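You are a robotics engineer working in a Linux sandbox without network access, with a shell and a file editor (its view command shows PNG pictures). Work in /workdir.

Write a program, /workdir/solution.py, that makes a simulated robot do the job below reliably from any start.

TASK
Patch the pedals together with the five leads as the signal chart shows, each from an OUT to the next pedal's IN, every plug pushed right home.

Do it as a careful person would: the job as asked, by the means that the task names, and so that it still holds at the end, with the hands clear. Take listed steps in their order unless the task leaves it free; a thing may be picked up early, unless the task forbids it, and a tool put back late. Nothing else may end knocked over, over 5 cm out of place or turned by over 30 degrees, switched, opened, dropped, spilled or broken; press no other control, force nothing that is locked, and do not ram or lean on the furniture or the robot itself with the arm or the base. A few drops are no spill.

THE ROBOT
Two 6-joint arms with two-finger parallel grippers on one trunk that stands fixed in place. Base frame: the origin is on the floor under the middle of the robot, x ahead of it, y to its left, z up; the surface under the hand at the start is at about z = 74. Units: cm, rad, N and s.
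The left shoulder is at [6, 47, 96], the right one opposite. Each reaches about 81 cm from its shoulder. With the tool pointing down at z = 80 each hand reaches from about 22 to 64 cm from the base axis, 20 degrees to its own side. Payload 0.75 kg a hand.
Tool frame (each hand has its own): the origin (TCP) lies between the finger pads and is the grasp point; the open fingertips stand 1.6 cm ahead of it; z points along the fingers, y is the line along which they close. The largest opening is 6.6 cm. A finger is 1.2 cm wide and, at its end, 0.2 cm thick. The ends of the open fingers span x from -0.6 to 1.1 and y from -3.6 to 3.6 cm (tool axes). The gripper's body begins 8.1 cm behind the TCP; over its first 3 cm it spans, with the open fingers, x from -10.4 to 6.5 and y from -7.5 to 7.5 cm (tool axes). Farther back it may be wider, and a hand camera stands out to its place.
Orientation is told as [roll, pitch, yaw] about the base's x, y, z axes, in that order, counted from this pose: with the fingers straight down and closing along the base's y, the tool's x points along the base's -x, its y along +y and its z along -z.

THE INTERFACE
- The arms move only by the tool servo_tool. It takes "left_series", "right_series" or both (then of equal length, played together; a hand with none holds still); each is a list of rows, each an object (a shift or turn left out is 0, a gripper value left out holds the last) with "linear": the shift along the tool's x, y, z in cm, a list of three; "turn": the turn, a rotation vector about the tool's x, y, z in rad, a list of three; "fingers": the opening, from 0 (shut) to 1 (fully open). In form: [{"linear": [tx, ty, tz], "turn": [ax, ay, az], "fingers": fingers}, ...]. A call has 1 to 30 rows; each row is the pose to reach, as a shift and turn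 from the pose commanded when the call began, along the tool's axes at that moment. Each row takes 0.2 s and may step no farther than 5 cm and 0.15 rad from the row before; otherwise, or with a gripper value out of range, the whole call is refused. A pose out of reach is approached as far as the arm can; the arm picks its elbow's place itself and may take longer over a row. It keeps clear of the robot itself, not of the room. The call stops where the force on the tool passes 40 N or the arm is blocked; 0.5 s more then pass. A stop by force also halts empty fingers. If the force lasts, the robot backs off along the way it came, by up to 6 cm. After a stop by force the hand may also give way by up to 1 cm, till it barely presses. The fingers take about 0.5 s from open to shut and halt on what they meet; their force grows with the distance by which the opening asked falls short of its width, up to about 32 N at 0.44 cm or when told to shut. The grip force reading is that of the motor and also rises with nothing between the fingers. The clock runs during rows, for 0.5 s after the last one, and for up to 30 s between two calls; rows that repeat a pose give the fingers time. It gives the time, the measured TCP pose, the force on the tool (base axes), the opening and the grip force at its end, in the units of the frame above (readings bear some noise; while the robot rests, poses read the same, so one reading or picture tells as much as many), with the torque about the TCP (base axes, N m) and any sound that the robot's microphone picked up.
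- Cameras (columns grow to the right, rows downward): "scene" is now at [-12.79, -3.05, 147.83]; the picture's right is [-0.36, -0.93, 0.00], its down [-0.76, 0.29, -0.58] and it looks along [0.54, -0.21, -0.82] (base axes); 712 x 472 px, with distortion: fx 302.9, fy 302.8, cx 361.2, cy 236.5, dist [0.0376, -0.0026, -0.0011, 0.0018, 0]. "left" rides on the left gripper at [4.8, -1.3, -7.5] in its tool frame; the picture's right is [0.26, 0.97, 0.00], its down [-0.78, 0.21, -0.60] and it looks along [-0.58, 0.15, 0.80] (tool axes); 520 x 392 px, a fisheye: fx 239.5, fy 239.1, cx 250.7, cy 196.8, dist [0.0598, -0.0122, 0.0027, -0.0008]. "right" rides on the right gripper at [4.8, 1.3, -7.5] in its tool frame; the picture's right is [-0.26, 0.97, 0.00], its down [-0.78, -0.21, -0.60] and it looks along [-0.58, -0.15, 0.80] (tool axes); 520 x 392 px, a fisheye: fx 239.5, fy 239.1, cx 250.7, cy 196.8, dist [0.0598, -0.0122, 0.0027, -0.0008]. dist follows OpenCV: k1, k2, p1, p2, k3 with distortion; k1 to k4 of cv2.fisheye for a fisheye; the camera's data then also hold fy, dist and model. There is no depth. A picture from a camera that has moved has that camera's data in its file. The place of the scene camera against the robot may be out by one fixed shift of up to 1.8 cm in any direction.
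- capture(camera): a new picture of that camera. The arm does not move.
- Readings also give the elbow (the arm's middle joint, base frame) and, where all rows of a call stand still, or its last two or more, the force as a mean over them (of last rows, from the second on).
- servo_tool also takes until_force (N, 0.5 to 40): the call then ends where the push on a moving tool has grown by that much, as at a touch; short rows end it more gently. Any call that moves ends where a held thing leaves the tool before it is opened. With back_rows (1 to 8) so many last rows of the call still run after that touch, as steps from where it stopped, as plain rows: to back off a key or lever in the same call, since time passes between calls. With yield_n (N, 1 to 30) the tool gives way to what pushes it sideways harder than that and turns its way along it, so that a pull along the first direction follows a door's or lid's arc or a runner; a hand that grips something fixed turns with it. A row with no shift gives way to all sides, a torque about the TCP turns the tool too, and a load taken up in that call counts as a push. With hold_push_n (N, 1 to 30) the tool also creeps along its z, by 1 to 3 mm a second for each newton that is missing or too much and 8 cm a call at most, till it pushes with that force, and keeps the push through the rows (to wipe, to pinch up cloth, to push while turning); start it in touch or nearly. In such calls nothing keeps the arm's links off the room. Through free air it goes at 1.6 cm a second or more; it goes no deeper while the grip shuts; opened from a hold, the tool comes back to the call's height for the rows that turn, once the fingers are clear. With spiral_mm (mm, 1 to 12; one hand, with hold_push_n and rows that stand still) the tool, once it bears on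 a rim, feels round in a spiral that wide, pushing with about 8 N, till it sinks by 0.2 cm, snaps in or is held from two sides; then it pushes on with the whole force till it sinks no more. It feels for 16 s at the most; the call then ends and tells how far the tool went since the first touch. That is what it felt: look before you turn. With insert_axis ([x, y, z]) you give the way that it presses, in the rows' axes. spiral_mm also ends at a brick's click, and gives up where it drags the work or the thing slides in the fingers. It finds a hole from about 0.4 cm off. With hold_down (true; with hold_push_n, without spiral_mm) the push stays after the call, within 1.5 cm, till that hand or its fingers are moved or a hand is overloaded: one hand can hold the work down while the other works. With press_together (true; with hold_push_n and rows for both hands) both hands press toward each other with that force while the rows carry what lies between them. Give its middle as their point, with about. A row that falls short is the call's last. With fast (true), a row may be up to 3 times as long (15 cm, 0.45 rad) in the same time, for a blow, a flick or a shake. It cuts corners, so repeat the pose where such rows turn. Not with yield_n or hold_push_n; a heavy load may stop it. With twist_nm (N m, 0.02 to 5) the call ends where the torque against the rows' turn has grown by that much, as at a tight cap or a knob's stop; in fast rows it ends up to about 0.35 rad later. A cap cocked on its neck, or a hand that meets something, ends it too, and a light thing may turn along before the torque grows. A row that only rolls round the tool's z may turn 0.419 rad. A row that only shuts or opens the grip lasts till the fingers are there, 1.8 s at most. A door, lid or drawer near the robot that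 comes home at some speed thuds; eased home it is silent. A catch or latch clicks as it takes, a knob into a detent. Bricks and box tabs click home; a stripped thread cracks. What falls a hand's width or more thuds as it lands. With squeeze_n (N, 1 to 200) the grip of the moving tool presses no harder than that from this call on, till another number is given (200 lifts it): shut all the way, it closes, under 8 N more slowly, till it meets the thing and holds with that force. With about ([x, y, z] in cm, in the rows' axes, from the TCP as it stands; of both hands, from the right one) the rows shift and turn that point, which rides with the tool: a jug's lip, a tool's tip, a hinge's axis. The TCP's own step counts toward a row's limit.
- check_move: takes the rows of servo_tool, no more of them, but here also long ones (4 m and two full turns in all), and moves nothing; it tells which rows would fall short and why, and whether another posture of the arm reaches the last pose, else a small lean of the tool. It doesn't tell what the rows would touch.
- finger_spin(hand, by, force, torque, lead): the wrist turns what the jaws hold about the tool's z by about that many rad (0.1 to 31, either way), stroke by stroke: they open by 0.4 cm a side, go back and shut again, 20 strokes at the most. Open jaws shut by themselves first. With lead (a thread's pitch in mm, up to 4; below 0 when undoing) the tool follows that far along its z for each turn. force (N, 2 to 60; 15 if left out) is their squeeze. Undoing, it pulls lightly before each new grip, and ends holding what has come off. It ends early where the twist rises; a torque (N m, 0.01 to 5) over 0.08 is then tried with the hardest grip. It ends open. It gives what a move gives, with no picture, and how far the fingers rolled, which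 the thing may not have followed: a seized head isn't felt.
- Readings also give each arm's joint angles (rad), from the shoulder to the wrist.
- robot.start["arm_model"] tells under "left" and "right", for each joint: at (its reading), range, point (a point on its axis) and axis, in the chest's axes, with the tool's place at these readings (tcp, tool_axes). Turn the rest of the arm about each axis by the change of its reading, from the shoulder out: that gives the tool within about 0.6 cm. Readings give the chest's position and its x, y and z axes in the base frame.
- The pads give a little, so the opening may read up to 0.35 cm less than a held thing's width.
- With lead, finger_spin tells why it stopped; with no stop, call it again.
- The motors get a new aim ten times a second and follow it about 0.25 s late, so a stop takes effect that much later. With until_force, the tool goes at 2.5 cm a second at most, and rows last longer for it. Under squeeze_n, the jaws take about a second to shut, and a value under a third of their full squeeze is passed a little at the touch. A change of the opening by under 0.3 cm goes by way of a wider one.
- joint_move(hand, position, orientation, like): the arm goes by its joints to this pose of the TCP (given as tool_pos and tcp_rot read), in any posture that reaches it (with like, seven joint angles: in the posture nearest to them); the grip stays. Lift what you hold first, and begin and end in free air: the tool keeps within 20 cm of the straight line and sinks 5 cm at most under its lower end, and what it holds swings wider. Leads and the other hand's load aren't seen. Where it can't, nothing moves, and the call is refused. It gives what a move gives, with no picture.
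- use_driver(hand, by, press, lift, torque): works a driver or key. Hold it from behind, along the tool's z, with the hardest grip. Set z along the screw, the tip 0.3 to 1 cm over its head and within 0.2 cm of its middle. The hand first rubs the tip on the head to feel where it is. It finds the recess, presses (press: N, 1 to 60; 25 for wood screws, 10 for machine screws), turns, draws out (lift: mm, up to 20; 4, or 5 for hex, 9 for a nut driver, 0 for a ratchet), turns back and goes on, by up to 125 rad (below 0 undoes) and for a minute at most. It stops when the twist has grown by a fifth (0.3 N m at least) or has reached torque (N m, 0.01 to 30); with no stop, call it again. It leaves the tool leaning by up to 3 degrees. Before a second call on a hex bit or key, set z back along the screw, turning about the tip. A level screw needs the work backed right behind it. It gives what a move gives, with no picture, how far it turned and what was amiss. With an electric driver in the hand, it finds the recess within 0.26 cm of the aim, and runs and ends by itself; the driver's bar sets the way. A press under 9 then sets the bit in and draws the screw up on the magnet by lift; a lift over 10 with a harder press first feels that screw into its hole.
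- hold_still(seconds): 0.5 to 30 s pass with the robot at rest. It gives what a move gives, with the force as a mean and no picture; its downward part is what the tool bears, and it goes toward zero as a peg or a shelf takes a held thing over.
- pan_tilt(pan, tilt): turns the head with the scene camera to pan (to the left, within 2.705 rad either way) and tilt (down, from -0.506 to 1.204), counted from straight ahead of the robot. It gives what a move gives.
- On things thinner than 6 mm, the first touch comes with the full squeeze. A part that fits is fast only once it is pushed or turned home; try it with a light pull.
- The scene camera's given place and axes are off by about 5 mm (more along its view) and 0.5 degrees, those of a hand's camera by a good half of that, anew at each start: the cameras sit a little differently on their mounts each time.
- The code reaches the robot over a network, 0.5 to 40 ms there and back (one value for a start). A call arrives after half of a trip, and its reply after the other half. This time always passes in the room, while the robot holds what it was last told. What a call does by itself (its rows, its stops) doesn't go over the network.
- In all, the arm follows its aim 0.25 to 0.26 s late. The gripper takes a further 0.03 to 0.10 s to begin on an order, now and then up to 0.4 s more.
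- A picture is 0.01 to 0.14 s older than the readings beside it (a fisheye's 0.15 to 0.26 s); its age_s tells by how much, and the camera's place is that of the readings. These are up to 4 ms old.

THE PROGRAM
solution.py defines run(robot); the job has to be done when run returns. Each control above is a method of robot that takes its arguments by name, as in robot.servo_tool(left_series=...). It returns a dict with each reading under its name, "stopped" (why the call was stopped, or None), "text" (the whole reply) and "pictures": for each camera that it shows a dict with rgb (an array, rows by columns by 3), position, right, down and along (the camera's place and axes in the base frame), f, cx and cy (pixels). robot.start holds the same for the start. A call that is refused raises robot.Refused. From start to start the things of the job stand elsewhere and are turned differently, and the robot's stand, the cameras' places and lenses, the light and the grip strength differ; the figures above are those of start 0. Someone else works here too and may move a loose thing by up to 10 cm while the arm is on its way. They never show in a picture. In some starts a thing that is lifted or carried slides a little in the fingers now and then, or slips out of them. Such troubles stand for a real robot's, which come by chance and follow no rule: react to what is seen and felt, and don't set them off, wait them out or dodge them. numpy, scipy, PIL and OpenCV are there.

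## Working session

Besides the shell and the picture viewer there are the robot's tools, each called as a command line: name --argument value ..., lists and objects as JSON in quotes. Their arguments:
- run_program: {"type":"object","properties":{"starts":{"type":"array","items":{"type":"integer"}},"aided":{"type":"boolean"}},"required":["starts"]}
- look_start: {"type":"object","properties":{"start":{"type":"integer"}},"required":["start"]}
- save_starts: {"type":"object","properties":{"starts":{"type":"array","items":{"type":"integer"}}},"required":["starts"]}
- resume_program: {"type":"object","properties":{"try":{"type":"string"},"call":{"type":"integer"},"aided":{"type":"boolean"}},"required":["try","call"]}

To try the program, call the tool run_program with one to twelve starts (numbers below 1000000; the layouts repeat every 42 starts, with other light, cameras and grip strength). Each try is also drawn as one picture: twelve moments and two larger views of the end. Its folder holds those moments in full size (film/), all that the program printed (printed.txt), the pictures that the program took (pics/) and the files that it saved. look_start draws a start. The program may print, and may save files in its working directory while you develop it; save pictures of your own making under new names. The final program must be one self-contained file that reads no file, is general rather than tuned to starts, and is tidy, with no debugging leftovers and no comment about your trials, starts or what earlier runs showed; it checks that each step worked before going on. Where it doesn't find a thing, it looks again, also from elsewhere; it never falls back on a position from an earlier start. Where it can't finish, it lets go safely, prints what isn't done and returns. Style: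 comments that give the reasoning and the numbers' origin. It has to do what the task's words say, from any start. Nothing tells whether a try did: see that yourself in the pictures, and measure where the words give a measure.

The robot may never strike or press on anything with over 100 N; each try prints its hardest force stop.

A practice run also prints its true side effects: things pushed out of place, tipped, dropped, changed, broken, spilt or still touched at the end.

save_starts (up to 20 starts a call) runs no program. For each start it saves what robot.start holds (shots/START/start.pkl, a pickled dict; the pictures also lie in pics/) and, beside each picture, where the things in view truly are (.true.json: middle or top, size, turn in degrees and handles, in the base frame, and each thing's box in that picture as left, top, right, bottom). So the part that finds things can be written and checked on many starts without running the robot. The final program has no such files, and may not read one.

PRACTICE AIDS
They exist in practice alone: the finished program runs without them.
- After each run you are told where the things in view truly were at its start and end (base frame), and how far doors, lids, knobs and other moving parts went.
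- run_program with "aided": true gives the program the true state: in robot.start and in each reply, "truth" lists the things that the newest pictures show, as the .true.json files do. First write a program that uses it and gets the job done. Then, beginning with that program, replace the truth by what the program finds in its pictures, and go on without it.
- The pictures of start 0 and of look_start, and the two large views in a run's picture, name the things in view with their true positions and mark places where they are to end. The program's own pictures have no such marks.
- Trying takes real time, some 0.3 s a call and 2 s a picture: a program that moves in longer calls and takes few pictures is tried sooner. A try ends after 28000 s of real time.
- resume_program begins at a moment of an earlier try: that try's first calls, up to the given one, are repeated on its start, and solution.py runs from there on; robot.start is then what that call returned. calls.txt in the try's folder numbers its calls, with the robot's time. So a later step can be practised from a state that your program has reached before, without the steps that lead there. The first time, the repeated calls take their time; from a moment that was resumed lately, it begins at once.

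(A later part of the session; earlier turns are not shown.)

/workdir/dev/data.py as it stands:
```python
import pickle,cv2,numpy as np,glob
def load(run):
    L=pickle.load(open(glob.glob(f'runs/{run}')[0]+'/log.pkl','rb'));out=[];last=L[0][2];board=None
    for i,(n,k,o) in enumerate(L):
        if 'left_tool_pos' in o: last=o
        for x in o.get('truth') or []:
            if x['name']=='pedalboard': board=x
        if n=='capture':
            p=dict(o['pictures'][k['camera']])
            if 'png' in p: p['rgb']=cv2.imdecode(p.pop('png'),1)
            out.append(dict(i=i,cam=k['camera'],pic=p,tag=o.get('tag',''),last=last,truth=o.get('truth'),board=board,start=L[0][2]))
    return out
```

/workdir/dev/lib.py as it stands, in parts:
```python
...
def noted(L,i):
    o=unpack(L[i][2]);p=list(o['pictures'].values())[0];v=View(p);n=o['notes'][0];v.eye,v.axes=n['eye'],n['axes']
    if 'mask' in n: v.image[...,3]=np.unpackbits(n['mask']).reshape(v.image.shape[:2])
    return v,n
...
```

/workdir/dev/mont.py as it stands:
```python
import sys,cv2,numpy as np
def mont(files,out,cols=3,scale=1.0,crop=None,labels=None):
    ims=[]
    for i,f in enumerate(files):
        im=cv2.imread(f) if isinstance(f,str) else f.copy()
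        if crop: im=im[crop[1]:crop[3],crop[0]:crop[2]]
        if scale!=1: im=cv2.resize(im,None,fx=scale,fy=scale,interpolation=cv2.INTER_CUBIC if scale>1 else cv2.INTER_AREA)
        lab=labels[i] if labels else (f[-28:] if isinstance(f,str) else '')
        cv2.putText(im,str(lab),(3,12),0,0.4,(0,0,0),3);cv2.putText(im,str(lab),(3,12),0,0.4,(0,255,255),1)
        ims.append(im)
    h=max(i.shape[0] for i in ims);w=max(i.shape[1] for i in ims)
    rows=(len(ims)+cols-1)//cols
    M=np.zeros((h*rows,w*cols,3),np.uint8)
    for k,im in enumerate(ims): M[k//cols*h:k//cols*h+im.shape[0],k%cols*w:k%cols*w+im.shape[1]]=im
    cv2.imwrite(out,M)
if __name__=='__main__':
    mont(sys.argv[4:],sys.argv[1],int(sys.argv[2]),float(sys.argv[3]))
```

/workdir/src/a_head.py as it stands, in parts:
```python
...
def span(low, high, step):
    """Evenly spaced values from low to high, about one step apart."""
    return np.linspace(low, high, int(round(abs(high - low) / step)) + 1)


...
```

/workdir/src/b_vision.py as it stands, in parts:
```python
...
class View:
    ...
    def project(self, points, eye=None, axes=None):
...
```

```bash
cd /workdir && cat src/e_job.py
```

```text
# ---------------------------------------------------------------- the job

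class Grip:
    """A plug in a hand: its middle and its axis in tool axes, and the tool's pitch against that axis."""

    def __init__(self, arm, lead, pose, pitch):
        place, axes = arm.pose()
        self.arm, self.lead, self.pitch = arm, lead, pitch
        self.middle, self.axis = (pose[:3] - place) @ axes, ahead(pose[3]) @ axes

    @property
    def tip(self):
        return self.middle + TIP * self.axis

    def pose(self):
        place, axes = self.arm.pose()
        axis = axes @ self.axis
        return np.r_[place + axes @ self.middle, np.arctan2(axis[1], axis[0])]

    def tool_for(self, pose, roll=0.):
        """The tool's pose that puts the plug level at this pose."""
        axes = attitude(self.pitch, pose[3], roll)
        axes = turned(np.cross(axes @ self.axis, ahead(pose[3]))) @ axes
        return pose[:3] - axes @ self.middle, axes


class Job:
    def __init__(self, robot):
        self.robot, self.reply = robot, robot.start
        self.arms = [Arm(self, 'left'), Arm(self, 'right')]
        self.head_error, self.ready = 0., False
        self.board, self.links, self.first_sight = None, [], None
        self.grip = None
        self.plugs = {}  # lead: poses of its loose plugs, as last seen
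        self.seated = {}  # jack: the lead whose plug was seen in it
        self.misses = []  # (lead, pose, place on the barrel or None if no plug was there) of picks that failed

    def call(self, name, **arguments):
        reply = getattr(self.robot, name)(**arguments)
        if 'left_tool_pos' in reply:
            self.reply = reply
        return reply

    def look(self, arm, tag=''):
        view = arm.view(self.call('capture', camera=arm.name)['pictures'][arm.name])
        note(tag=tag, eye=view.eye, axes=view.axes, board=self.board.pose, pose=arm.pose(), mask=np.packbits(view.image[..., 3] > 0), grip=self.grip and self.grip.pose())  #D
        return view

    def overview(self):
        view = View(self.call('capture', camera='scene')['pictures']['scene'])
        view.eye[2] -= self.head_error
        note(tag='scene', eye=view.eye, axes=view.axes)  #D
        return view

    def park(self, *arms):
        """Straight up out of the cables, then aside, out of the head camera's view."""
        for arm in arms or self.arms:
            place, axes = arm.pose()
            goal = np.array([33., 44 * arm.side, 100])
            if np.linalg.norm(place - goal) > 4:
                arm.go(goal, attitude(0), via=[(np.r_[place[:2], max(place[2], 90)], axes)], speed=4.5)

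    def viewpoint(self, arm, back, left, up, pitch_deg, swing_deg=0, roll_deg=0):
        place = laid(self.board.pose, np.array([[-back, left, up]]))[0, 0]
        pitch, swing, roll = np.radians([pitch_deg, swing_deg * arm.side, roll_deg * arm.side])
        return place, attitude(pitch, self.board.pose[3] + swing, roll)

    def arm_near(self, left):
        """The arm for a place this far left of the board's middle, with the other one out of its way."""
        near, far = self.arms if laid(self.board.pose, np.array([[-8, left, 0]]))[0, 0, 1] > 0 else self.arms[::-1]
        self.park(far)
        return near

    # ------------------------------------------------------------ getting ready

    def read_room(self):
        for pan, tilt in ((0, .9), (.15, .75), (-.15, .75), (0, 1.05)):
            self.call('pan_tilt', pan=pan, tilt=tilt)
            view = self.overview()
            board, score = find_board(view)
            chain = read_chart(view, board) if score > .5 else None
            if chain:
                # The pedals' known spacing gives the head camera's true height over the table.
                error = board.pose[2] - TABLE_Z - JACK_HEIGHT
                self.head_error += error
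                view.eye[2] -= error
                board.pose[2] -= error
                order = [board.pedals.index(name) for name in chain]
                self.board, self.links = board, [(2 * a + 1, 2 * b) for a, b in zip(order, order[1:])]
                self.first_sight = view, board
                return
        raise Trouble('the pedals and their chart could not be made out')

    def calibrate(self, arm):
        """Find the camera against the fingers, then the arm against the jacks from three sides."""
        for pitch in (0, .3, -.25):
            if pitch:
                arm.go(arm.pose()[0], attitude(pitch))
            views, openings = [], []
            for opening in (1.2, FULL_OPENING):
                arm.fingers(opening)
                views.append(View(self.call('capture', camera=arm.name)['pictures'][arm.name]))
                views[-1].eye, views[-1].axes = arm.mount
                openings.append(arm.get('opening'))
            shift = camera_shift(views, openings)
            if shift is not None:
                arm.camera_shift = shift
                break
        sightings = []
        for back, left, *rest in ((8, 16, 10, 35), (13, 2, 12, 35, -10, -15), (8, 10.5, 4.5, 20, 0, -10)):
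            arm.go(*self.viewpoint(arm, back, left * arm.side, *rest), speed=4)
            view = self.look(arm, 'cal')
            rings = find_jacks(view, self.board, 2.5 if sightings else 6)
            if len(rings) < 2:
                break
            sightings.append((view, np.array([self.board.jack(jack) for jack in rings]),
                              np.array([pixel for pixel, _ in rings.values()])))
            miss = arm.calibrate(sightings)
        self.park(arm)
        if len(sightings) < 3 or miss > 1.5:
            raise Trouble(f'the {arm.name} hand did not see the jacks where the head did')
        say('calibrated', arm.name, np.degrees(arm.joint_error), arm.base_error, arm.camera_shift, miss)  #D

    def prepare(self):
        self.park()
        self.read_room()
        for arm in self.arms:
            self.calibrate(arm)
        before = self.board
        self.find_board_again()
        if np.linalg.norm(self.board.corners() - before.corners(), axis=1).max() > .4:
            raise Trouble('the board moved while the arms were calibrated on it')
        self.ready = True

    # ------------------------------------------------------------ finding things

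    def find_board_again(self):
        self.park()
        view = self.overview()
        for reach in (1.5, 13.5):
            board, score = follow_board(view, self.board, *self.first_sight, reach)
            if score > (.85 if reach < 2 else .6):
                self.board = board
                say('board', round(score, 2), board.pose - self.first_sight[1].pose, truth('pedalboard'))  #D
                return view
        raise Trouble('the board is not to be seen')

    def missed(self, lead, pose):
        """The places on the barrel of the picks that failed on this plug; None where it was not there at all."""
        return [place for name, where, place in self.misses
                if name == lead and np.linalg.norm(where[:3] - pose[:3]) < 2.5]

    def loose_plugs(self, view, low, high):
        """The plugs that this picture shows loose on the table between two corners: {lead: poses}."""
        view.hide(self.board.corners(.3))
        view.hide(grid((0, PLATFORM[1, 0]), (-70, 70), [PLATFORM[1, 2]]))
        for jack in self.seated:
            view.hide(plug_corners(self.board.plug(jack))[0])
        wanted = {lead: 2 - list(self.seated.values()).count(lead) for lead in LEADS}
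        found = []
        for lead in filter(wanted.get, LEADS):
            for pose, score in find_plugs(view, lead, low, high):
                # A cable across a plug spoils its match, so what was seen before counts too.
                score += .12 * any(np.linalg.norm(old[:3] - pose[:3]) < 1 for old in self.plugs.get(lead, ()))
                score -= .25 * self.missed(lead, pose).count(None)
                if all(np.linalg.norm(pose[:3] - self.board.jack(jack)) < 36
                       for jack in self.seated if self.seated[jack] == lead):
                    found.append((score, lead, pose))
        plugs, taken = {}, []
        for score, lead, pose in sorted(found, key=lambda match: -match[0]):
            barrel = pose[:3] - 1.8 * ahead(pose[3])
            if score > .55 and wanted[lead] and all(np.linalg.norm(barrel - other) > 1.1 for other in taken):
                plugs.setdefault(lead, []).append(pose)
                wanted[lead] -= 1
                say('  seen', lead, pose, round(score, 2))  #D
            taken.append(barrel)
        return plugs

    def survey(self):
        view = self.find_board_again()
        x, y = self.board.pose[:2]
        self.plugs = self.loose_plugs(view, (PLATFORM[1, 0] - 1, y - 58), (x + BOARD_DEPTH + 2, y + 58))

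    def search(self, leads, near):
        """Look for a plug of one of these leads with the hands' cameras, beginning at this much to the left."""
        places = grid((7, 17), span(-42, 42, 14))
        for back, left in sorted(places, key=lambda place: abs(place[1] - near) + place[0]):
            arm = self.arm_near(left)
            place, axes = self.viewpoint(arm, back, left, 12, 0)
            place[0] = max(place[0], PLATFORM[1, 0] + 9)
            arm.go(place, axes, speed=4, opening=FULL_OPENING)
            plugs = self.loose_plugs(self.look(arm, 'search'), place[:2] - (8, 14), place[:2] + (16, 14))
            say('SEARCH', back, left, list(plugs))  #D
            found = {lead: plugs[lead] for lead in leads if lead in plugs}
            if found:
                self.park()
                self.plugs.update(found)
                return
        self.misses.clear()
        raise Trouble(f"no loose {' or '.join(leads)} plug is to be seen")

    def sight_board(self, view, reach, filled=()):
        """Put the board where this hand's picture shows it; returns the jacks that were made out."""
        filled, shown = {*self.seated, *filled}, view.image[..., 3].copy()
        for jack in filled:
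            view.hide(plug_corners(self.board.plug(jack))[0])
        jacks = find_jacks(view, self.board, reach, filled)
        view.image[..., 3] = shown
        if jacks:
            before = self.board  #D
            self.board = fit_board(view, self.board, jacks)
            say('  rings', [k for k in jacks if k not in filled], [k for k in jacks if k in filled], 'moved', self.board.pose - before.pose)  #D
        return jacks

    # ------------------------------------------------------------ taking up and laying down

    def crowding(self, place, axes):
        """A cost for the hand coming near the platform, the board or a seated plug."""
        points = place + HAND @ axes.T
        local, half = self.board.local(points), BOARD_LENGTH / 2
        gaps = [clearance(points, *PLATFORM) - .7,
                clearance(local, (-.3, -half, -5), (BOARD_DEPTH, half, 3.2)),
                clearance(local, (1.2, -half, -5), (BOARD_DEPTH, half, 4.5))]
        gaps += [clearance(local - (0, self.board.offset(jack), 0), (-4.5, -.65, -.65), (0, .65, .65))
                 for jack in self.seated]
        return 8 * np.sum(np.maximum(.7 - np.array(gaps), 0) ** 2)

    def lean_at_plug(self, arm, pose, pitch):
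        """The best roll for gripping a plug on the table at this pitch: (cost, roll)."""
        def cost(roll):
            axes = attitude(pitch, pose[3], roll)
            place = grip_place(pose, axes)
            return arm.strain(place, axes, 53) + self.crowding(place, axes) + 60 * roll ** 2

        return min((cost(roll), roll) for roll in (0, .15, -.15, .3, -.3))

    def lean_at_jack(self, arm, jack, pitch):
        """The best roll at a jack: (cost, roll). Rolling toward its own shoulder spares the arm's reach."""
        def cost(roll):
            axes = attitude(pitch, self.board.pose[3], roll)
            return arm.strain(grip_place(self.board.plug(jack), axes), axes, 50) + 10 * roll ** 2

        return min((cost(roll), roll) for roll in -arm.side * np.radians((0, 10, 20, 30)))

    def choose(self, *leans):
        """The arm and pitch that suit all of some places best: (cost, arm, pitch, a roll for each place)."""
        choices = []
        for arm, pitch in itertools.product(self.arms, np.radians((-17, -10, -3, 4, 11, 18, 25, 32))):
            costs, rolls = zip(*(lean(arm, where, pitch) for lean, where in leans))
            choices.append((sum(costs) + 25 * (pitch - .3) ** 2, arm, pitch, *rolls))
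        say('choose', [(float(round(c[0], 1)), c[1].name, np.degrees(c[2:]).round()) for c in sorted(choices, key=lambda c: c[0])[:1]])  #D
        return min(choices, key=lambda choice: choice[0])

    def take_hold(self, arm, lead, pose, pitch):
        """Shut the fingers on the plug between them, and see where along it they hold."""
        arm.fingers(0)
        if not arm.holding():
            raise Trouble(f"the fingers shut to {arm.get('opening')} cm on the {lead} plug")
        place, axes = arm.pose()
        axis = np.cross(axes[:, 1], UP)  # the pads have squared the plug
        pose = np.r_[pose[:3], np.arctan2(axis[1], axis[0])]
        pose[:3] -= leftward(pose[3]) * ((pose[:3] - place) @ axes[:, 1]) / (leftward(pose[3]) @ axes[:, 1])
        view = self.look(arm, 'held ' + lead)
        change, score = match_bent(view, lead, pose, grid(span(-.8, .8, .2), [0], [0], [0], [0]), (.1, .06, 0, .015, 0))
        say('  held', arm.get('opening'), change, round(score, 2), 'nod', match_bent(view, lead, pose, change, (.1, .06, 0, .015, .03))[0][4].round(2), truth(lead + ' plug'))  #D
        if score < .4:
            raise Trouble(f'what the fingers hold does not look like the {lead} plug')
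        pose[:3] += change[0] * ahead(pose[3]) + change[1] * leftward(pose[3])
        self.grip = Grip(arm, lead, pose, pitch)

    def pick(self, arm, lead, pose, pitch, roll):
        """Grip a plug that lies on the table. Returns whether it lay flat and free, as a true grip needs."""
        def over(height, opening=3., along=GRIP):
            axes = attitude(pitch, pose[3], roll)
            return grip_place(pose, axes, opening, along) + height * UP, axes

        failed = self.missed(lead, pose)
        self.misses.append((lead, pose, None))
        place, axes = over(7.5)
        arm.go(place, axes, via=[(np.r_[place[:2], 90], axes)], speed=4, opening=3)
        pose, score = match_plug(self.look(arm, 'hover ' + lead), lead, pose, 2.4, .3, .3, .12)
        say('  hover', pose, round(score, 2))  #D
        if score < .5:
            raise Trouble(f'the {lead} plug is not where it seemed to be')
        self.misses[-1] = lead, pose, np.nan
        # Shut fingers slip past any cable that hangs over the plug, and push it aside as they open.
        arm.play([arm.command] * 3, .1)
        arm.go(*over(1.7), via=[over(6)], speed=2)
        arm.fingers(3)
        view = self.look(arm, 'low ' + lead)
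        pose, score = match_plug(view, lead, pose, .8, .15, .25, .1)
        if score < .45:
            raise Trouble(f'the {lead} plug moved as the fingers came near')
        along, opening, in_the_way = free_grip(view, pose, failed)
        say('  low', pose, round(score, 2), 'grip', along, opening, round(in_the_way, 2))  #D
        self.misses[-1] = lead, pose, along
        arm.go(*over(1.5, opening, along), opening=opening, speed=.5)
        for height in [1., .6] + list(np.arange(arm.touch_height + .1, -1, -.3)):
            place, axes = over(height, opening, along)
            arm.go(place, axes, speed=.4, free=False)
            if arm.pose()[0][2] > place[2] + (.17 if height < arm.touch_height + .2 else .3):
                break
        arm.relax()
        height += arm.pose()[0][2] - place[2]
        say('  touch %.2f usual %.2f' % (height, arm.touch_height))  #D
        arm.touch_height = min(arm.touch_height, height)
        self.take_hold(arm, lead, pose, pitch)
        self.misses.pop()
        return height < arm.touch_height + .35

    def carry(self, *move, **options):
        self.grip.arm.go(*move, **options)
        if not self.grip.arm.holding():
            raise Trouble(f'the {self.grip.lead} plug slipped out of the fingers')

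    def way_out(self, height):
        """Poses that bring the held plug from where it is to this height, in front of the board."""
        (place, axes), via = self.grip.arm.pose(), []
        if self.seated and self.board.local(place)[0] > -18:
            # Backward first, so that the shaft comes out from under whatever hangs over it.
            for length in (4.5, 2.5):
                back = place + .7 * UP - length * (axes @ self.grip.axis)
                if self.crowding(back, axes) <= self.crowding(place, axes):
                    via, place = [(place + .7 * UP, axes), (back, axes)], back
                    break
        via.append((np.r_[place[:2], max(height, place[2])], axes))
        beyond = self.board.local(place)[0] + 8
        return via + [(via[-1][0] - beyond * ahead(self.board.pose[3]), axes)] * int(beyond > 0)

    def lay_down(self, jack):
        """Lay the held plug on a free spot of the table, toward its jack, to be gripped afresh."""
        grip, board, now = self.grip, self.board, self.grip.pose()
        others = [(outline(poses), 3.5) for lead, poses in self.plugs.items() if lead != grip.lead]
        others += [(outline([board.plug(end) for end in link]), 4) for link in self.links
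                   if all(end in self.seated for end in link)]
        tied = [board.offset(end) for end, lead in self.seated.items() if lead == grip.lead]
        spots = []
        for depth, left in grid(span(-16, -8, 2), board.local(now[:3])[1] + span(-18, 18, 1.5)):
            pose = np.r_[laid(board.pose, np.array([[depth, left, 0]]))[0, 0, :2], TABLE_Z + PLUG_RADIUS, board.pose[3]]
            cost = .003 * (left - board.offset(jack)) ** 2 + .003 * np.sum((pose[:2] - now[:2]) ** 2)
            for end in tied:
                pose[3] += splay(left - end)
                cost += .3 * max(abs(abs(left - end) - 11) - 3, 0) ** 2
            spots.append((cost + sum(hindrance(points, pose, room) for points, room in others), pose))
        spots.sort(key=lambda spot: spot[0])
        leans = [(self.lean_at_plug(grip.arm, pose, grip.pitch), cost, pose) for cost, pose in spots[:40]]
        (_, roll), _, pose = min(leans, key=lambda lean: lean[0][0] + lean[1])
        place, axes = grip.tool_for(pose, roll)
        say('LAY DOWN', grip.lead, pose)  #D
        self.carry(place + 1.2 * UP, axes, via=self.way_out(83) + [(np.r_[place[:2], 83], axes)], speed=2)
        grip.arm.go(place + .2 * UP, axes, speed=.5, free=False)

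    def let_go(self, arm):
        arm.fingers(2.5)
        self.grip = None

    # ------------------------------------------------------------ plugging in

    def look_past(self, tag):
        """A picture by the hand that holds a plug, with that plug masked, after seeing that it has not slid."""
        grip = self.grip
        view, pose = self.look(grip.arm, tag + ' ' + grip.lead), grip.pose()
        change, score = match_bent(view, grip.lead, pose, grid(span(-1.6, 1.6, .2), [0], [0], [0], span(-.3, .3, .1)),
                                   (.1, .06, 0, .015, .03))
        say('  in hand', change, round(score, 2))  #D
        if score < .4 or abs(change[0]) > .8 or abs(change[4]) > .2:
            raise Trouble(f'the {grip.lead} plug has slid in the fingers')
        if abs(change[0]) > .25:
            grip.middle = grip.middle + change[0] * grip.axis
        for corners in plug_corners(grip.pose()):
            view.hide(corners)
        return view

    def before(self, jack, roll, gap, left=0., up=0.):
        """The tool's pose with the held plug's tip this far from a jack, and so much to its left and above it."""
        pose = self.board.plug(jack, -gap)
        return self.grip.tool_for(pose + np.r_[left * leftward(pose[3]) + up * UP, 0], roll)

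    def push(self, jack, roll, left=0., up=0.):
        """Push along the jack's axis, harder by steps while the plug stalls; returns the depth reached.

        The jack's spring gives at about 10 N and the loose board at little more, so no more is used than it takes.
        """
        grip, arm, way = self.grip, self.grip.arm, ahead(self.board.pose[3])

        def depth_now():
            return (grip.pose()[:3] - self.board.jack(jack)) @ way + TIP

        force, depth, snapped = 0., depth_now(), False
        for _ in range(30):
            share = float(depth < .6)  # once in, the jack guides the plug
            place, axes = self.before(jack, roll, -depth - (.4 if share or force else .6), left, up)
            reply = arm.press(place, axes, way, force, axes @ grip.tip)
            gain, depth = depth_now() - depth, depth_now()
            say('  push %.0f depth %.2f' % (force, depth), 'off', self.board.local(arm.pose()[0] - place + self.board.pose[:3])[1:], 'rot', np.degrees(turn_of(arm.pose()[1] @ axes.T)).round(1), np.round(arm.get('force')), 'TRUE', true_miss(grip.lead, self.board.offset(jack)))  #D
            if snapped or reply['stopped'] or depth > HOME_DEPTH + .8 or not arm.holding():
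                break
            snapped = 'snap' in reply['text']  # one more step then presses it right home
            if gain < .15 and not snapped:
                if force >= (4 if depth < 1 else 18):
                    break
                force += 2
        arm.relax()
        return depth

    def insert(self, jack, roll):
        """Carry the held plug to its jack, find the jack from above and from close by, and push it in."""
        arm = self.grip.arm
        # Lined up, the ring is half behind a finger; it shows between the two from a little aside.
        aside = .8 * (arm.mount[0] + arm.camera_shift)[1]
        high = self.before(jack, roll, 4, aside, 4.5)
        self.carry(*high, via=self.way_out(high[0][2]), speed=2)
        if not self.sight_board(self.look_past('high'), 2.5):
            raise Trouble('the jacks are no longer where they were')
        via = [self.before(jack, roll, 4.5, aside, up) for up in (3, 0)]
        # The jack takes a plug that is 0.2 off. The picture tells the height least well, so that is varied first.
        for left, up in ((0, 0), (0, .25), (0, -.25), (.25, 0), (-.25, 0)):
            self.carry(*self.before(jack, roll, 3.5, aside), via=via, speed=1.2)
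            if jack not in self.sight_board(self.look_past('stage'), .8):
                say('  TARGET RING NOT SEEN')  #D
            for gap in (2, 1.1, .5):
                self.carry(*self.before(jack, roll, gap, left, up), speed=.6)
            say('  aim', left, up, self.board.local(self.grip.pose()[:3] + TIP * ahead(self.grip.pose()[3])) - (0, self.board.offset(jack), 0), 'TRUE', true_miss(self.grip.lead, self.board.offset(jack)))  #D
            if self.push(jack, roll, left, up) > 1.2:
                return
            say('RIM')  #D
            via = [self.before(jack, roll, 2, left, up), self.before(jack, roll, 4.5, aside)]
        self.carry(*via[-1], via=via[:1], speed=1.2)
        raise Trouble(f'the {self.grip.lead} plug does not find {self.board.name(jack)}')

    def depth_of(self, arm, lead, jack, roll):
        """How deep a plug sits in a jack, as seen from above, or None if it is not there."""
        axes = attitude(.3, self.board.pose[3], roll)
        for back, up in ((1.5, 7), (4, 8), (-1, 9)):
            place = grip_place(self.board.plug(jack, HOME_DEPTH - back), axes) + up * UP
            now, now_axes = arm.pose()
            arm.go(place, axes, via=[(now + max(place[2] - 2 - now[2], 0) * UP, now_axes)], speed=2.5)
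            view = self.look(arm, 'seat ' + lead)
            if self.sight_board(view, 1.5, [jack]):
                change, score = match_bent(view, lead, self.board.plug(jack), grid(span(-2.6, .4, .2), [0], [0], [0], [0]),
                                           (.1, .05, 0, .02, 0), front=.1)
                say('  seat', jack, change, round(score, 2), 'TRUE', true_miss(lead, self.board.offset(jack)))  #D
                if score > .5 and abs(change[1]) < .5:
                    return HOME_DEPTH + change[0]
        return None

    def make_sure(self, arm, lead, jack, pitch, roll):
        """See that a plug sits right home; if it stands out, grip it where it is and push again."""
        self.seated.pop(jack, None)
        for _ in range(4):
            depth = self.depth_of(arm, lead, jack, roll)
            if depth is None:
                raise Trouble(f'the {lead} plug is not in {self.board.name(jack)}')
            if depth > HOME_DEPTH - .35:
                self.seated[jack] = lead
                return
            say('NOT HOME', lead, jack, depth)  #D
            pose = self.board.plug(jack, depth)
            axes = attitude(pitch, pose[3], roll)
            place = grip_place(pose, axes, along=GRIP - .5)
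            arm.go(place, axes, via=[(place + 5 * UP, axes)], speed=1.2, opening=2.5)
            self.take_hold(arm, lead, pose, pitch)
            self.push(jack, roll)
            self.let_go(arm)
        self.seated[jack] = lead
        raise Trouble(f'the {lead} plug does not go home in {self.board.name(jack)}')

    def plug_in(self, lead, pose, jack):
        """Put a loose plug into a jack. One that is awkward to reach is only moved to a better place."""
        cost, arm, pitch, first_roll, roll = self.choose((self.lean_at_plug, pose), (self.lean_at_jack, jack))
        easier = self.choose((self.lean_at_plug, pose)) if cost > 12 else None
        moving = easier is not None and easier[0] + self.choose((self.lean_at_jack, jack))[0] < cost - 8
        if moving:
            _, arm, pitch, first_roll = easier
        try:
            if not self.pick(arm, lead, pose, pitch, first_roll) or moving:
                raise Trouble(f'the {lead} plug lay awkwardly')
            self.insert(jack, roll)
        except Trouble:
            if self.grip and arm.holding():
                self.lay_down(jack)
            raise
        finally:
            self.let_go(arm)
        self.make_sure(arm, lead, jack, pitch, roll)
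        say('RESULT', lead, jack)  #D

    def step(self):
        """Put in the second plug of a lead that is half done, or else begin another lead."""
        self.survey()
        for link in self.links:
            for jack, other in (link, link[::-1]):
                if jack not in self.seated and other in self.seated:
                    lead = self.seated[other]
                    if lead not in self.plugs:
                        self.search([lead], (self.board.offset(jack) + self.board.offset(other)) / 2)
                    return self.plug_in(lead, self.plugs[lead][0], jack)
        if not self.plugs:
            self.search([lead for lead in LEADS if lead not in self.seated.values()], 0)
        done = [link for link in self.links if link[0] in self.seated]
        self.plug_in(*plan(self.board, self.links, done, self.plugs,
                           lambda lead, pose: 2 * len(self.missed(lead, pose))))

    def inspect(self):
        """Look at every plug once more, since later work may have pulled at its lead."""
        self.find_board_again()
        for jack, lead in sorted(self.seated.items()):
            arm = self.arm_near(self.board.offset(jack))
            self.make_sure(arm, lead, jack, .3, self.lean_at_jack(arm, jack, .3)[1])
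        self.park()

    def work(self):
        troubles = []
        while len(troubles) < 14:
            try:
                if not self.ready:
                    self.prepare()
                elif len(self.seated) < 2 * len(self.links):
                    self.step()
                else:
                    self.inspect()
                    print('All five leads are patched, and every plug was seen right home.')
                    print(len(troubles), 'troubles')  #D
                    return
            except (Trouble, self.robot.Refused) as trouble:
                troubles.append(trouble)
                say('TROUBLE', trouble)  #D
        for arm in self.arms:
            with contextlib.suppress(Trouble, self.robot.Refused):
                self.let_go(arm)
                self.park(arm)
        empty = [self.board.name(jack) for link in self.links for jack in link if jack not in self.seated]
        print(f"Not done: {troubles[-1]}. Jacks without their plug: {', '.join(empty) if self.links else 'all'}.")


def run(robot):
    Job(robot).work()
```

```bash
cd /workdir && cat dev/harness.py dev/lib.py dev/sum.py dev/show.sh dev/build.sh; ls; ls tries 2>/dev/null | tail -20
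```

```text
import pickle as _pk, time as _tm, traceback as _tb
np.set_printoptions(suppress=True,linewidth=300,precision=2)
_LOG=[];_F=[]
def say(*a):
    if not _F:_F.append(open('say.txt','w'))
    print(len(_LOG)-1,*a,file=_F[0],flush=True)
def note(**k): _LOG[-1][2].setdefault('notes',[]).append(_pk.loads(_pk.dumps(k)))
def truth(name):
    for n,k,o in _LOG[::-1]:
        P=[x for x in o.get('truth') or [] if x['name']==name]
        if P: return [(*x['centre'],x.get('yaw',0)+90,x.get('tilt') or 0) for x in P]
def true_miss(lead,y):
    B=truth('pedalboard')[0];a=np.radians(B[3]);J=np.r_[B[:2],78.6]-6*ahead(a)+y*leftward(a)
    P=min(truth(lead+' plug') or [(0,0,0,0,0)],key=lambda x:np.linalg.norm(x[:3]-J+2*ahead(a)));h=wrapped(2*(np.radians(P[3])-a))/2
    tip=P[:3]+3.5*ahead(a+h)+3.5*UP*np.radians(P[4]-90)*TS;d=tip-J
    return 'd %.2f l %.2f v %.2f yaw %.0f tilt %d'%(d@ahead(a),d@leftward(a),d[2],np.degrees(h),P[4])
TS=-1
def _pack(o):
    o=dict(o)
    if o.get('pictures'): o['pictures']={c:{**{k:v for k,v in p.items() if k!='rgb'},'png':cv2.imencode('.png',p['rgb'])[1]} for c,p in o['pictures'].items()}
    return o
class _Spy:
    def __init__(s,r): s.r=r;s.start=r.start;s.Refused=r.Refused;_LOG.append(('start',{},_pack(r.start)))
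    def __getattr__(s,n):
        def f(**k):
            o=getattr(s.r,n)(**k);_LOG.append((n,k,_pack(o)))
            x=[l for l in o['text'].split('\n') if not l.startswith(('left','right','chest','head','time','stops so'))]
            if x and n!='capture': say('     |',' | '.join(x)[:240])
            return o
        return f
_run=run
def run(robot):
    try:_run(_Spy(robot))
    except Exception: say(_tb.format_exc());raise
    finally:_pk.dump(_LOG,open('log.pkl','wb'))
import glob,sys,pickle,json,time
sys.path.insert(0,'/workdir/dev')
for f in sorted(glob.glob('/workdir/src/*.py')): exec(compile(open(f).read(),f,'exec'))
from mont import mont
from data import load
np.set_printoptions(linewidth=220,suppress=True,precision=2)
def true_board(T):
    pb=next((x for x in T if x['name']=='pedalboard'),None)
    if pb is None: return None
    a=np.radians(pb['yaw']+90);c=np.array(pb['centre'])-6*ahead(a);return np.r_[c[:2],78.6,a]
def true_plugs(T,lead): return [np.r_[x['centre'],np.radians(x['yaw']+90)] for x in T if x['name']==lead+' plug']
def shot(s,c):
    st=pickle.load(open(f'/workdir/shots/{s}/start.pkl','rb'))
    return st['pictures'][c],json.load(open(glob.glob(f'/workdir/shots/{s}/pics/*{c}.true.json')[0]))['things'],st
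say=lambda *a:None
class FakeJob:pass
def unpack(o):
    for p in (o.get('pictures') or {}).values():
        if 'png' in p: p['rgb']=cv2.imdecode(p.pop('png'),1)
    return o
def to_frame(tb,b,q):
    "true pose -> frame in which the board stands at b"
    l=Board(tb,None).local(q[:3]);return np.r_[laid(b,l[None])[0,0],q[3]-tb[3]+b[3]]
def replay(run,i):
    "a Job with calibrated arms as at call i"
    L=pickle.load(open(f'/workdir/runs/{run}/log.pkl','rb'))
    class R: start=unpack(L[0][2])
    J=Job(R)
    import re
    for l in open(f'/workdir/runs/{run}/say.txt'):
        if ' calibrated ' in l and int(l.split()[0])<=i:
            a=J.arms[0 if 'left' in l else 1];v=[np.array(x.split(),float) for x in re.findall(r'\[(.*?)\]',l)]
            a.joint_error,a.base_error,a.camera_shift=np.radians(v[0]),v[1],v[2]
    J.reply=next(o for n,k,o in L[i::-1] if 'left_tool_pos' in o)
    return J,L
def noted(L,i):
    o=unpack(L[i][2]);p=list(o['pictures'].values())[0];v=View(p);n=o['notes'][0];v.eye,v.axes=n['eye'],n['axes']
    if 'mask' in n: v.image[...,3]=np.unpackbits(n['mask']).reshape(v.image.shape[:2])
    return v,n
def strip(run,idx,out='tmp/a.png',cols=3,scale=.9,crop=None):
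    L=pickle.load(open(f'/workdir/runs/{run}/log.pkl','rb'));ims=[];lab=[]
    for i in idx:
        if L[i][0]!='capture': continue
        v,n=noted(L,i);im=v.lens['rgb'][...,::-1].copy()
        if n['tag']=='scene': im=cv2.resize(im[180:311,270:444],(520,392),interpolation=cv2.INTER_CUBIC)
        ims.append(im);lab.append(f"{i} {n['tag']}")
    mont(ims,out,cols,scale,crop,labels=lab)
import sys,glob,re
for d in sorted(glob.glob('runs/'+sys.argv[1]+'*')):
    try: L=open(d+'/say.txt').read().split('\n')
    except Exception as e: print(d,e);continue
    res=[l for l in L if 'RESULT' in l];b=[l for l in L if ' board ' in l[:12]]
    print('==',d[5:],'results',len(res),'snaps',sum('heard: snap' in l for l in L),'| last',b[-1][:48] if b else '')
    for l in L:
        if re.search(r'TROUBLE|RIM|NOT HOME|NOT SEEN|LAY DOWN|SEARCH|Traceback|Error|SLID|  \| (?!heard: snap$)',l): print('   ',l[:170])
# run first last [width]
awk -v a=$2 -v b=$3 '$1>=a && $1<=b' runs/$1/say.txt | grep -v " seen " | sed 's/the force on the tool passed its limit.*/FORCE/' | cut -c1-${4:-200}
cd /workdir; cat src/*.py $1 dev/harness.py > solution.py; python3 -c "import ast;ast.parse(open(\"solution.py\").read())"
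dev
pics
runs
shots
solution.py
src
start0
tmp
```

View /workdir/tmp/a.png

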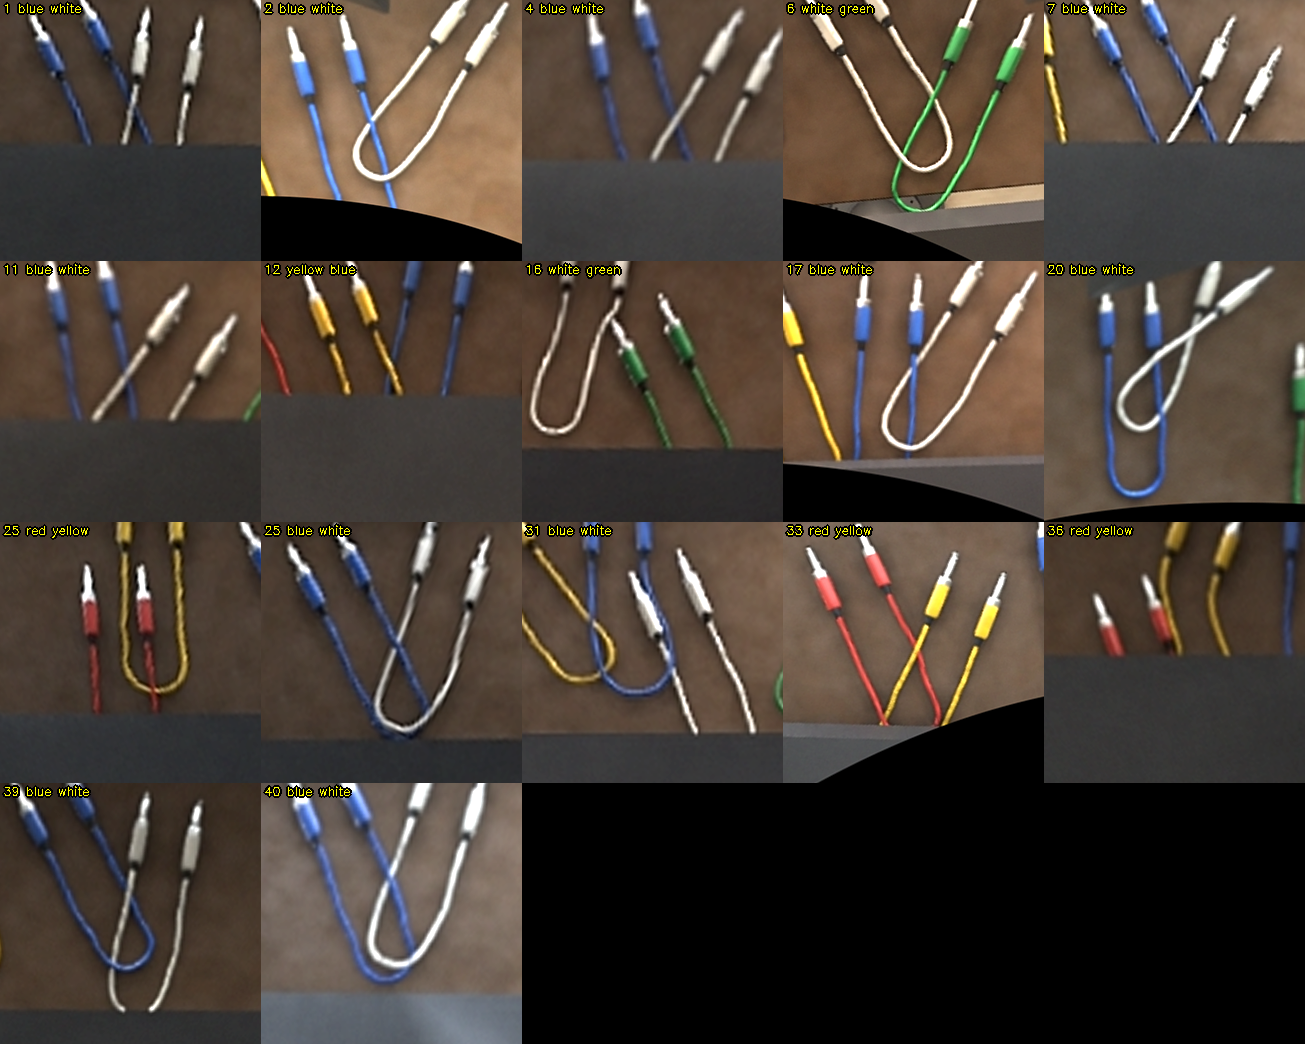

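```bash
cd /workdir && ls runs | tail -8; ls runs/017_start128 runs/017_start128/film; grep -n "plan\|RESULT\|TROUBLE\|LAY\|SEARCH" runs/017_start128/say.txt | cut -c1-150; echo; grep -n "plan\|RESULT\|TROUBLE\|LAY\|SEARCH" runs/017_start109/say.txt | cut -c1-150; cat dev/mont.py
```

```text
016_start108
016_start110
017_start109
017_start111
017_start120
017_start121
017_start124
017_start128
runs/017_start128:
calls.txt
film
film.png
log.pkl
pics
printed.txt
say.txt
solution.py

runs/017_start128/film:
00_0s.png
01_45s.png
02_81s.png
03_130s.png
04_177s.png
05_263s.png
06_353s.png
07_458s.png
08_505s.png
09_582s.png
10_651s.png
11_726s.png
27:28 plan 2.3 white 1 10 landing [45.07 -9.3  74.65  0.76]
72:71 RESULT white 10
99:90 LAY DOWN white [ 44.03 -13.38  74.65   0.28]
102:93 TROUBLE the white plug has slid in the fingers
128:111 LAY DOWN white [ 44.03 -13.44  74.65   0.27]
131:114 TROUBLE the white plug has slid in the fingers
186:158 RESULT white 7
197:160 plan 2.7 blue 1 3 landing [36.88 -0.77 74.65 -0.77]
212:174 LAY DOWN blue [36.08  0.4  74.65 -0.  ]
215:178 TROUBLE the blue plug lay awkwardly
226:180 plan 2.2 blue 1 3 landing [39.07  0.66 74.65 -0.69]
272:225 RESULT blue 3
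285:230 TROUBLE the blue plug is not where it seemed to be
300:235 TROUBLE the blue plug is not where it seemed to be
311:240 SEARCH 7.0 0.0 ['blue']
321:252 TROUBLE the fingers shut to 0.0 cm on the blue plug
335:262 TROUBLE the blue plug moved as the fingers came near
348:268 TROUBLE the blue plug is not where it seemed to be
359:272 SEARCH 7.0 0.0 ['blue']
369:284 TROUBLE the fingers shut to 0.0 cm on the blue plug
380:288 SEARCH 7.0 0.0 ['blue']
386:294 TROUBLE the left arm was stopped: stopped in row 7 (left hand): the force on the tool passed its limit at 40 N (the readings are from after th
397:298 SEARCH 7.0 0.0 ['blue']
407:310 TROUBLE the fingers shut to 0.01 cm on the blue plug
418:314 SEARCH 7.0 0.0 ['blue']
424:322 TROUBLE the blue plug moved as the fingers came near
437:328 TROUBLE the blue plug is not where it seemed to be
448:333 SEARCH 7.0 0.0 ['blue']
460:346 LAY DOWN blue [44.1   3.56 74.65 -0.26]
463:349 TROUBLE the blue plug lay awkwardly

27:28 plan 4.7 red 1 5 landing [36.52 12.74 74.65  0.81]
69:67 RESULT red 5
126:113 RESULT red 2
137:115 plan 2.3 yellow 1 1 landing [40.6   5.86 74.65 -0.76]
179:155 RESULT yellow 1
231:198 RESULT yellow 4
240:200 plan 1.4 blue 0 3 landing [38.84 -4.83 74.65 -0.83]
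285:242 RESULT blue 3
338:287 RESULT blue 6
345:289 plan 0.9 white 1 10 landing [ 40.27 -11.91  74.65   0.77]
389:331 RESULT white 10
439:376 RESULT white 7
444:378 plan 0.7 green 0 8 landing [ 39.38 -29.03  74.65  -0.84]
487:418 RESULT green 8
534:463 RESULT green 11
import sys,cv2,numpy as np
def mont(files,out,cols=3,scale=1.0,crop=None,labels=None):
    ims=[]
    for i,f in enumerate(files):
        im=cv2.imread(f) if isinstance(f,str) else f.copy()
        if crop: im=im[crop[1]:crop[3],crop[0]:crop[2]]
        if scale!=1: im=cv2.resize(im,None,fx=scale,fy=scale,interpolation=cv2.INTER_CUBIC if scale>1 else cv2.INTER_AREA)
        lab=labels[i] if labels else (f[-28:] if isinstance(f,str) else '')
        cv2.putText(im,str(lab),(3,12),0,0.4,(0,0,0),3);cv2.putText(im,str(lab),(3,12),0,0.4,(0,255,255),1)
        ims.append(im)
    h=max(i.shape[0] for i in ims);w=max(i.shape[1] for i in ims)
    rows=(len(ims)+cols-1)//cols
    M=np.zeros((h*rows,w*cols,3),np.uint8)
    for k,im in enumerate(ims): M[k//cols*h:k//cols*h+im.shape[0],k%cols*w:k%cols*w+im.shape[1]]=im
    cv2.imwrite(out,M)
if __name__=='__main__':
    mont(sys.argv[4:],sys.argv[1],int(sys.argv[2]),float(sys.argv[3]))
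```

```bash
cd /workdir && cat > dev/scenes.py <<'E'
# top-down rectified scene pictures of a run: python3 dev/scenes.py run [first last]
exec(open('/workdir/dev/lib.py').read())
run=sys.argv[1];a=int(sys.argv[2]) if len(sys.argv)>2 else 0;b=int(sys.argv[3]) if len(sys.argv)>3 else 10**6
L=pickle.load(open(f'/workdir/runs/{run}/log.pkl','rb'));ims=[];lab=[]
for i,(n,k,o) in enumerate(L):
    if n=='capture' and k['camera']=='scene' and a<=i<=b:
        v,_=noted(L,i)
        x,y=np.meshgrid(span(58,14,.16),span(42,-42,.16),indexing='ij')
        px=v.project(np.dstack([x,y,np.full(x.shape,75.5)])).astype(np.float32)
        im=cv2.remap(v.lens['rgb'][...,::-1].copy(),px,None,cv2.INTER_CUBIC)
        ims.append(np.clip(im*1.25,0,255).astype(np.uint8));lab.append(str(i))
mont(ims[-15:] if len(sys.argv)<3 else ims[:15],'tmp/a.png',3,1,None,labels=lab[-15:] if len(sys.argv)<3 else lab[:15])
E
python3 dev/scenes.py 017_start128 20 2000
```

```text
(no output)
```

View /workdir/tmp/a.png

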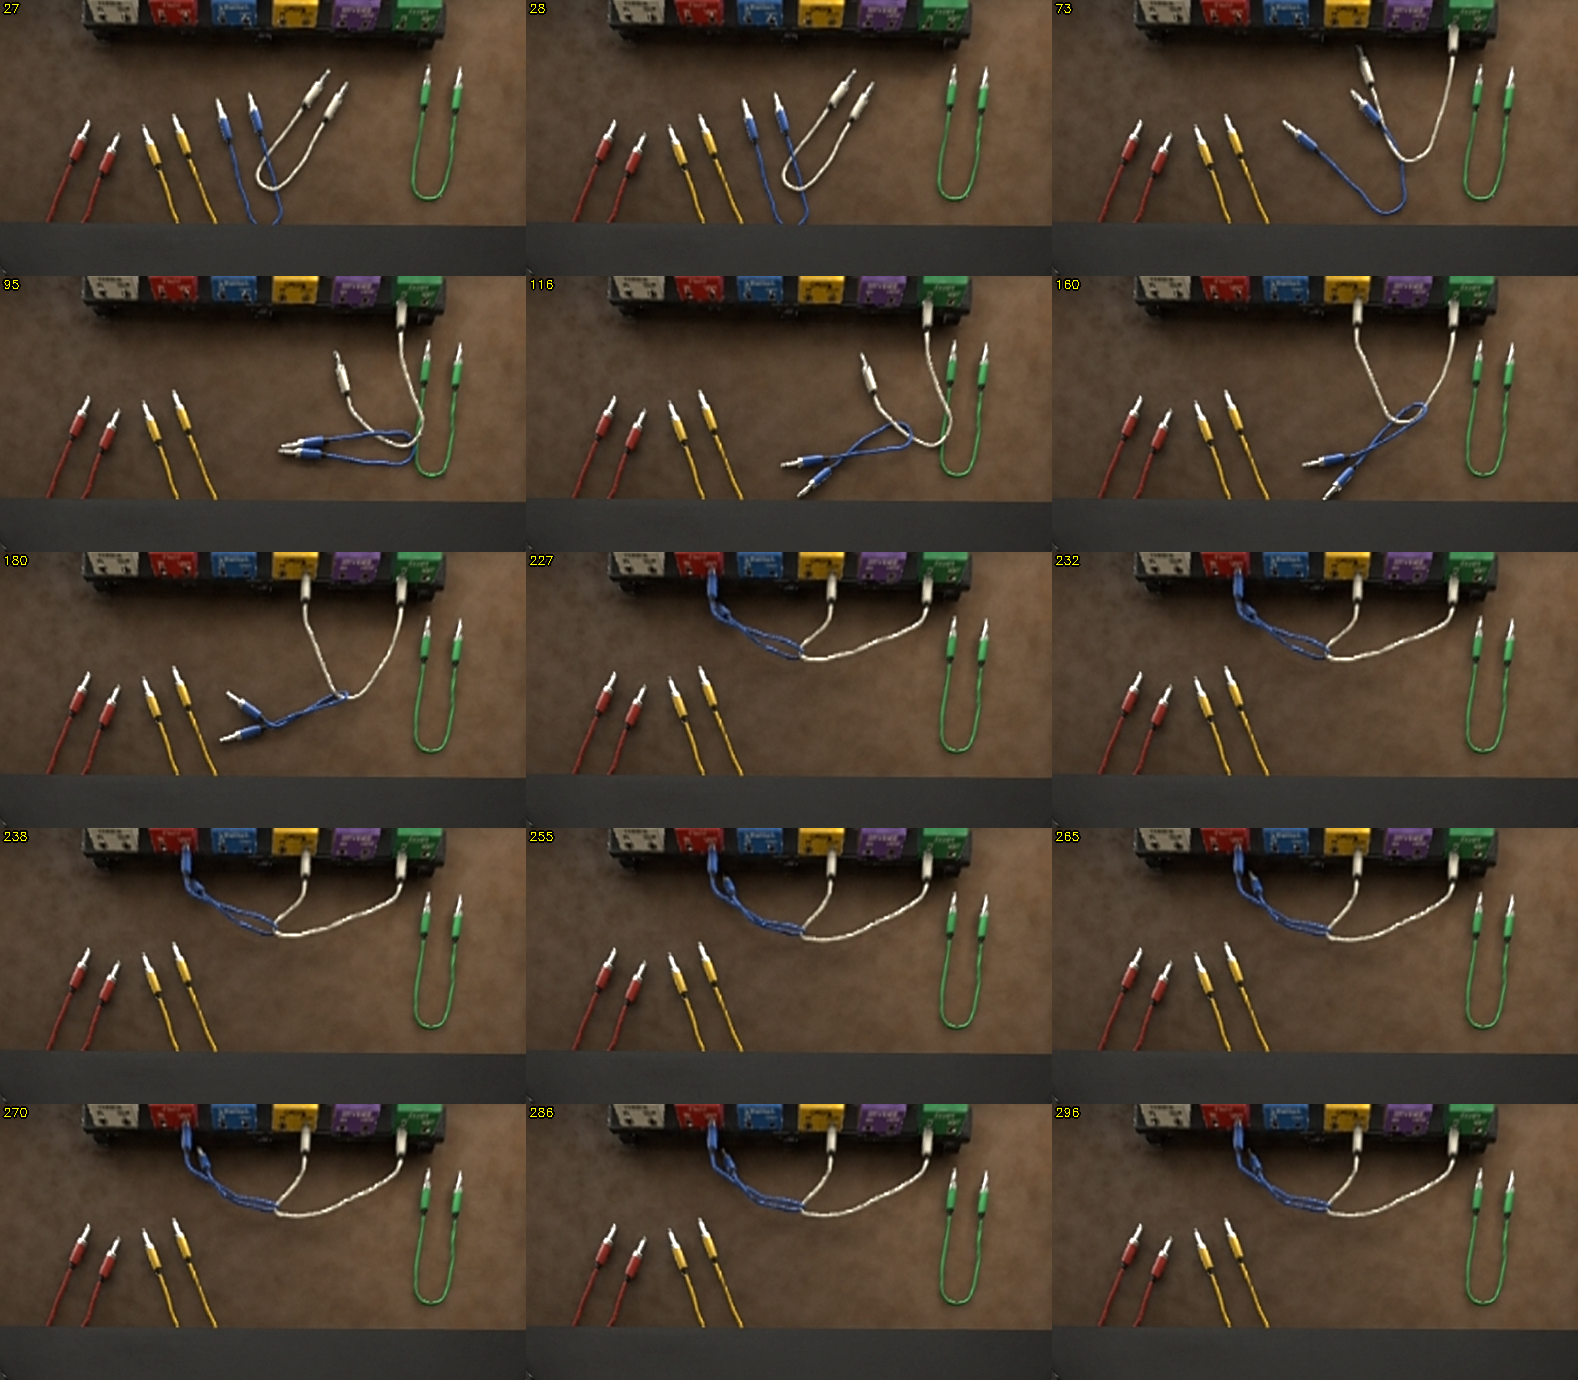

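```bash
cd /workdir && cat dev/e1.py; ls runs; grep -l "def run" runs/*/solution.py | xargs grep -l "e1\|experiment" | head; for r in runs/01[3-6]*; do echo $r $(wc -l < $r/say.txt); done
```

```text
def run(robot):
    J=Job(robot)
    for arm in J.arms: J.park(arm)
    J.read_room()
    for arm in J.arms: J.calibrate(arm)
    plugs=J.survey()
    for arm,lead in zip(J.arms,('red','green')):
        # take the inner plug: the other one is on the outer side
        P=sorted(plugs[lead],key=lambda p:p[1]*arm.side)
        g=J.pick(arm,lead,P[0],.2,0)
        J.overview()
        s=arm.side
        def rep(tag):
            T=truth(lead+' plug');a=g.pose()
            T=sorted(T,key=lambda t:np.linalg.norm(np.array(t[:3])-a[:3]))
            A,B=np.array(T[0]),np.array(T[-1]);C=truth(lead+' patch lead')
            say('REP',lead,tag,'A',A[:3],'B-A %.1f %.1f z %.1f head %d tilt %d'%(B[0]-A[0],s*(B[1]-A[1]),B[2],s*B[3],B[4]),'B %.1f %.1f'%(B[0],s*B[1]))
        def at(x,y,z): return g.tool_for(np.array([x+TIP,s*y,z]),0,0)
        x0,y0=g.pose()[0],s*g.pose()[1]
        rep('start')
        for z in (79,83,87,91,95,99):
            arm.go(*at(x0,y0,z),speed=2);rep('up')
        X,Y=44,33
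        for name,back,side in (('a',8,0),('b',8,6),('c',12,10),('d',14,4)):
            arm.go(*at(X-back,Y+side,99),speed=2);rep(name+' over')
            for z in (93,89,85):
                arm.go(*at(X-back,Y+side,z),speed=2);rep(name+' down')
            arm.go(*at(X-7,Y,83),speed=2);rep(name+' high')
            arm.go(*at(X-7,Y,78.6),speed=2);rep(name+' stage')
            arm.go(*at(X,Y,78.6),speed=1);rep(name+' HOME')
            arm.go(*at(X-4,Y,99),speed=2)
        arm.go(*at(X-4,Y,75),speed=2);rep('end')
        arm.fingers(3);J.park(arm)
002_start1
005_start0
006_start0
007_start0
007_start13
007_start35
007_start8
008_start0
009_start0
009_start42
009_start84
010_start84
011_start0
011_start35
012_start0
012_start35
013_start0
014_start100
014_start101
014_start102
014_start103
014_start104
014_start105
014_start106
014_start107
015_start108
015_start109
016_start108
016_start110
017_start109
017_start111
017_start120
017_start121
017_start124
017_start128
runs/013_start0 120
runs/014_start100 23
runs/014_start101 24
runs/014_start102 22
runs/014_start103 23
runs/014_start104 23
runs/014_start105 23
runs/014_start106 23
runs/014_start107 23
runs/015_start108 378
runs/015_start109 161
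runs/016_start108 193
runs/016_start110 192
```

```bash
cd /workdir && grep REP runs/013_start0/say.txt | cut -c1-120 | head -48
```

```text
(no output)
```

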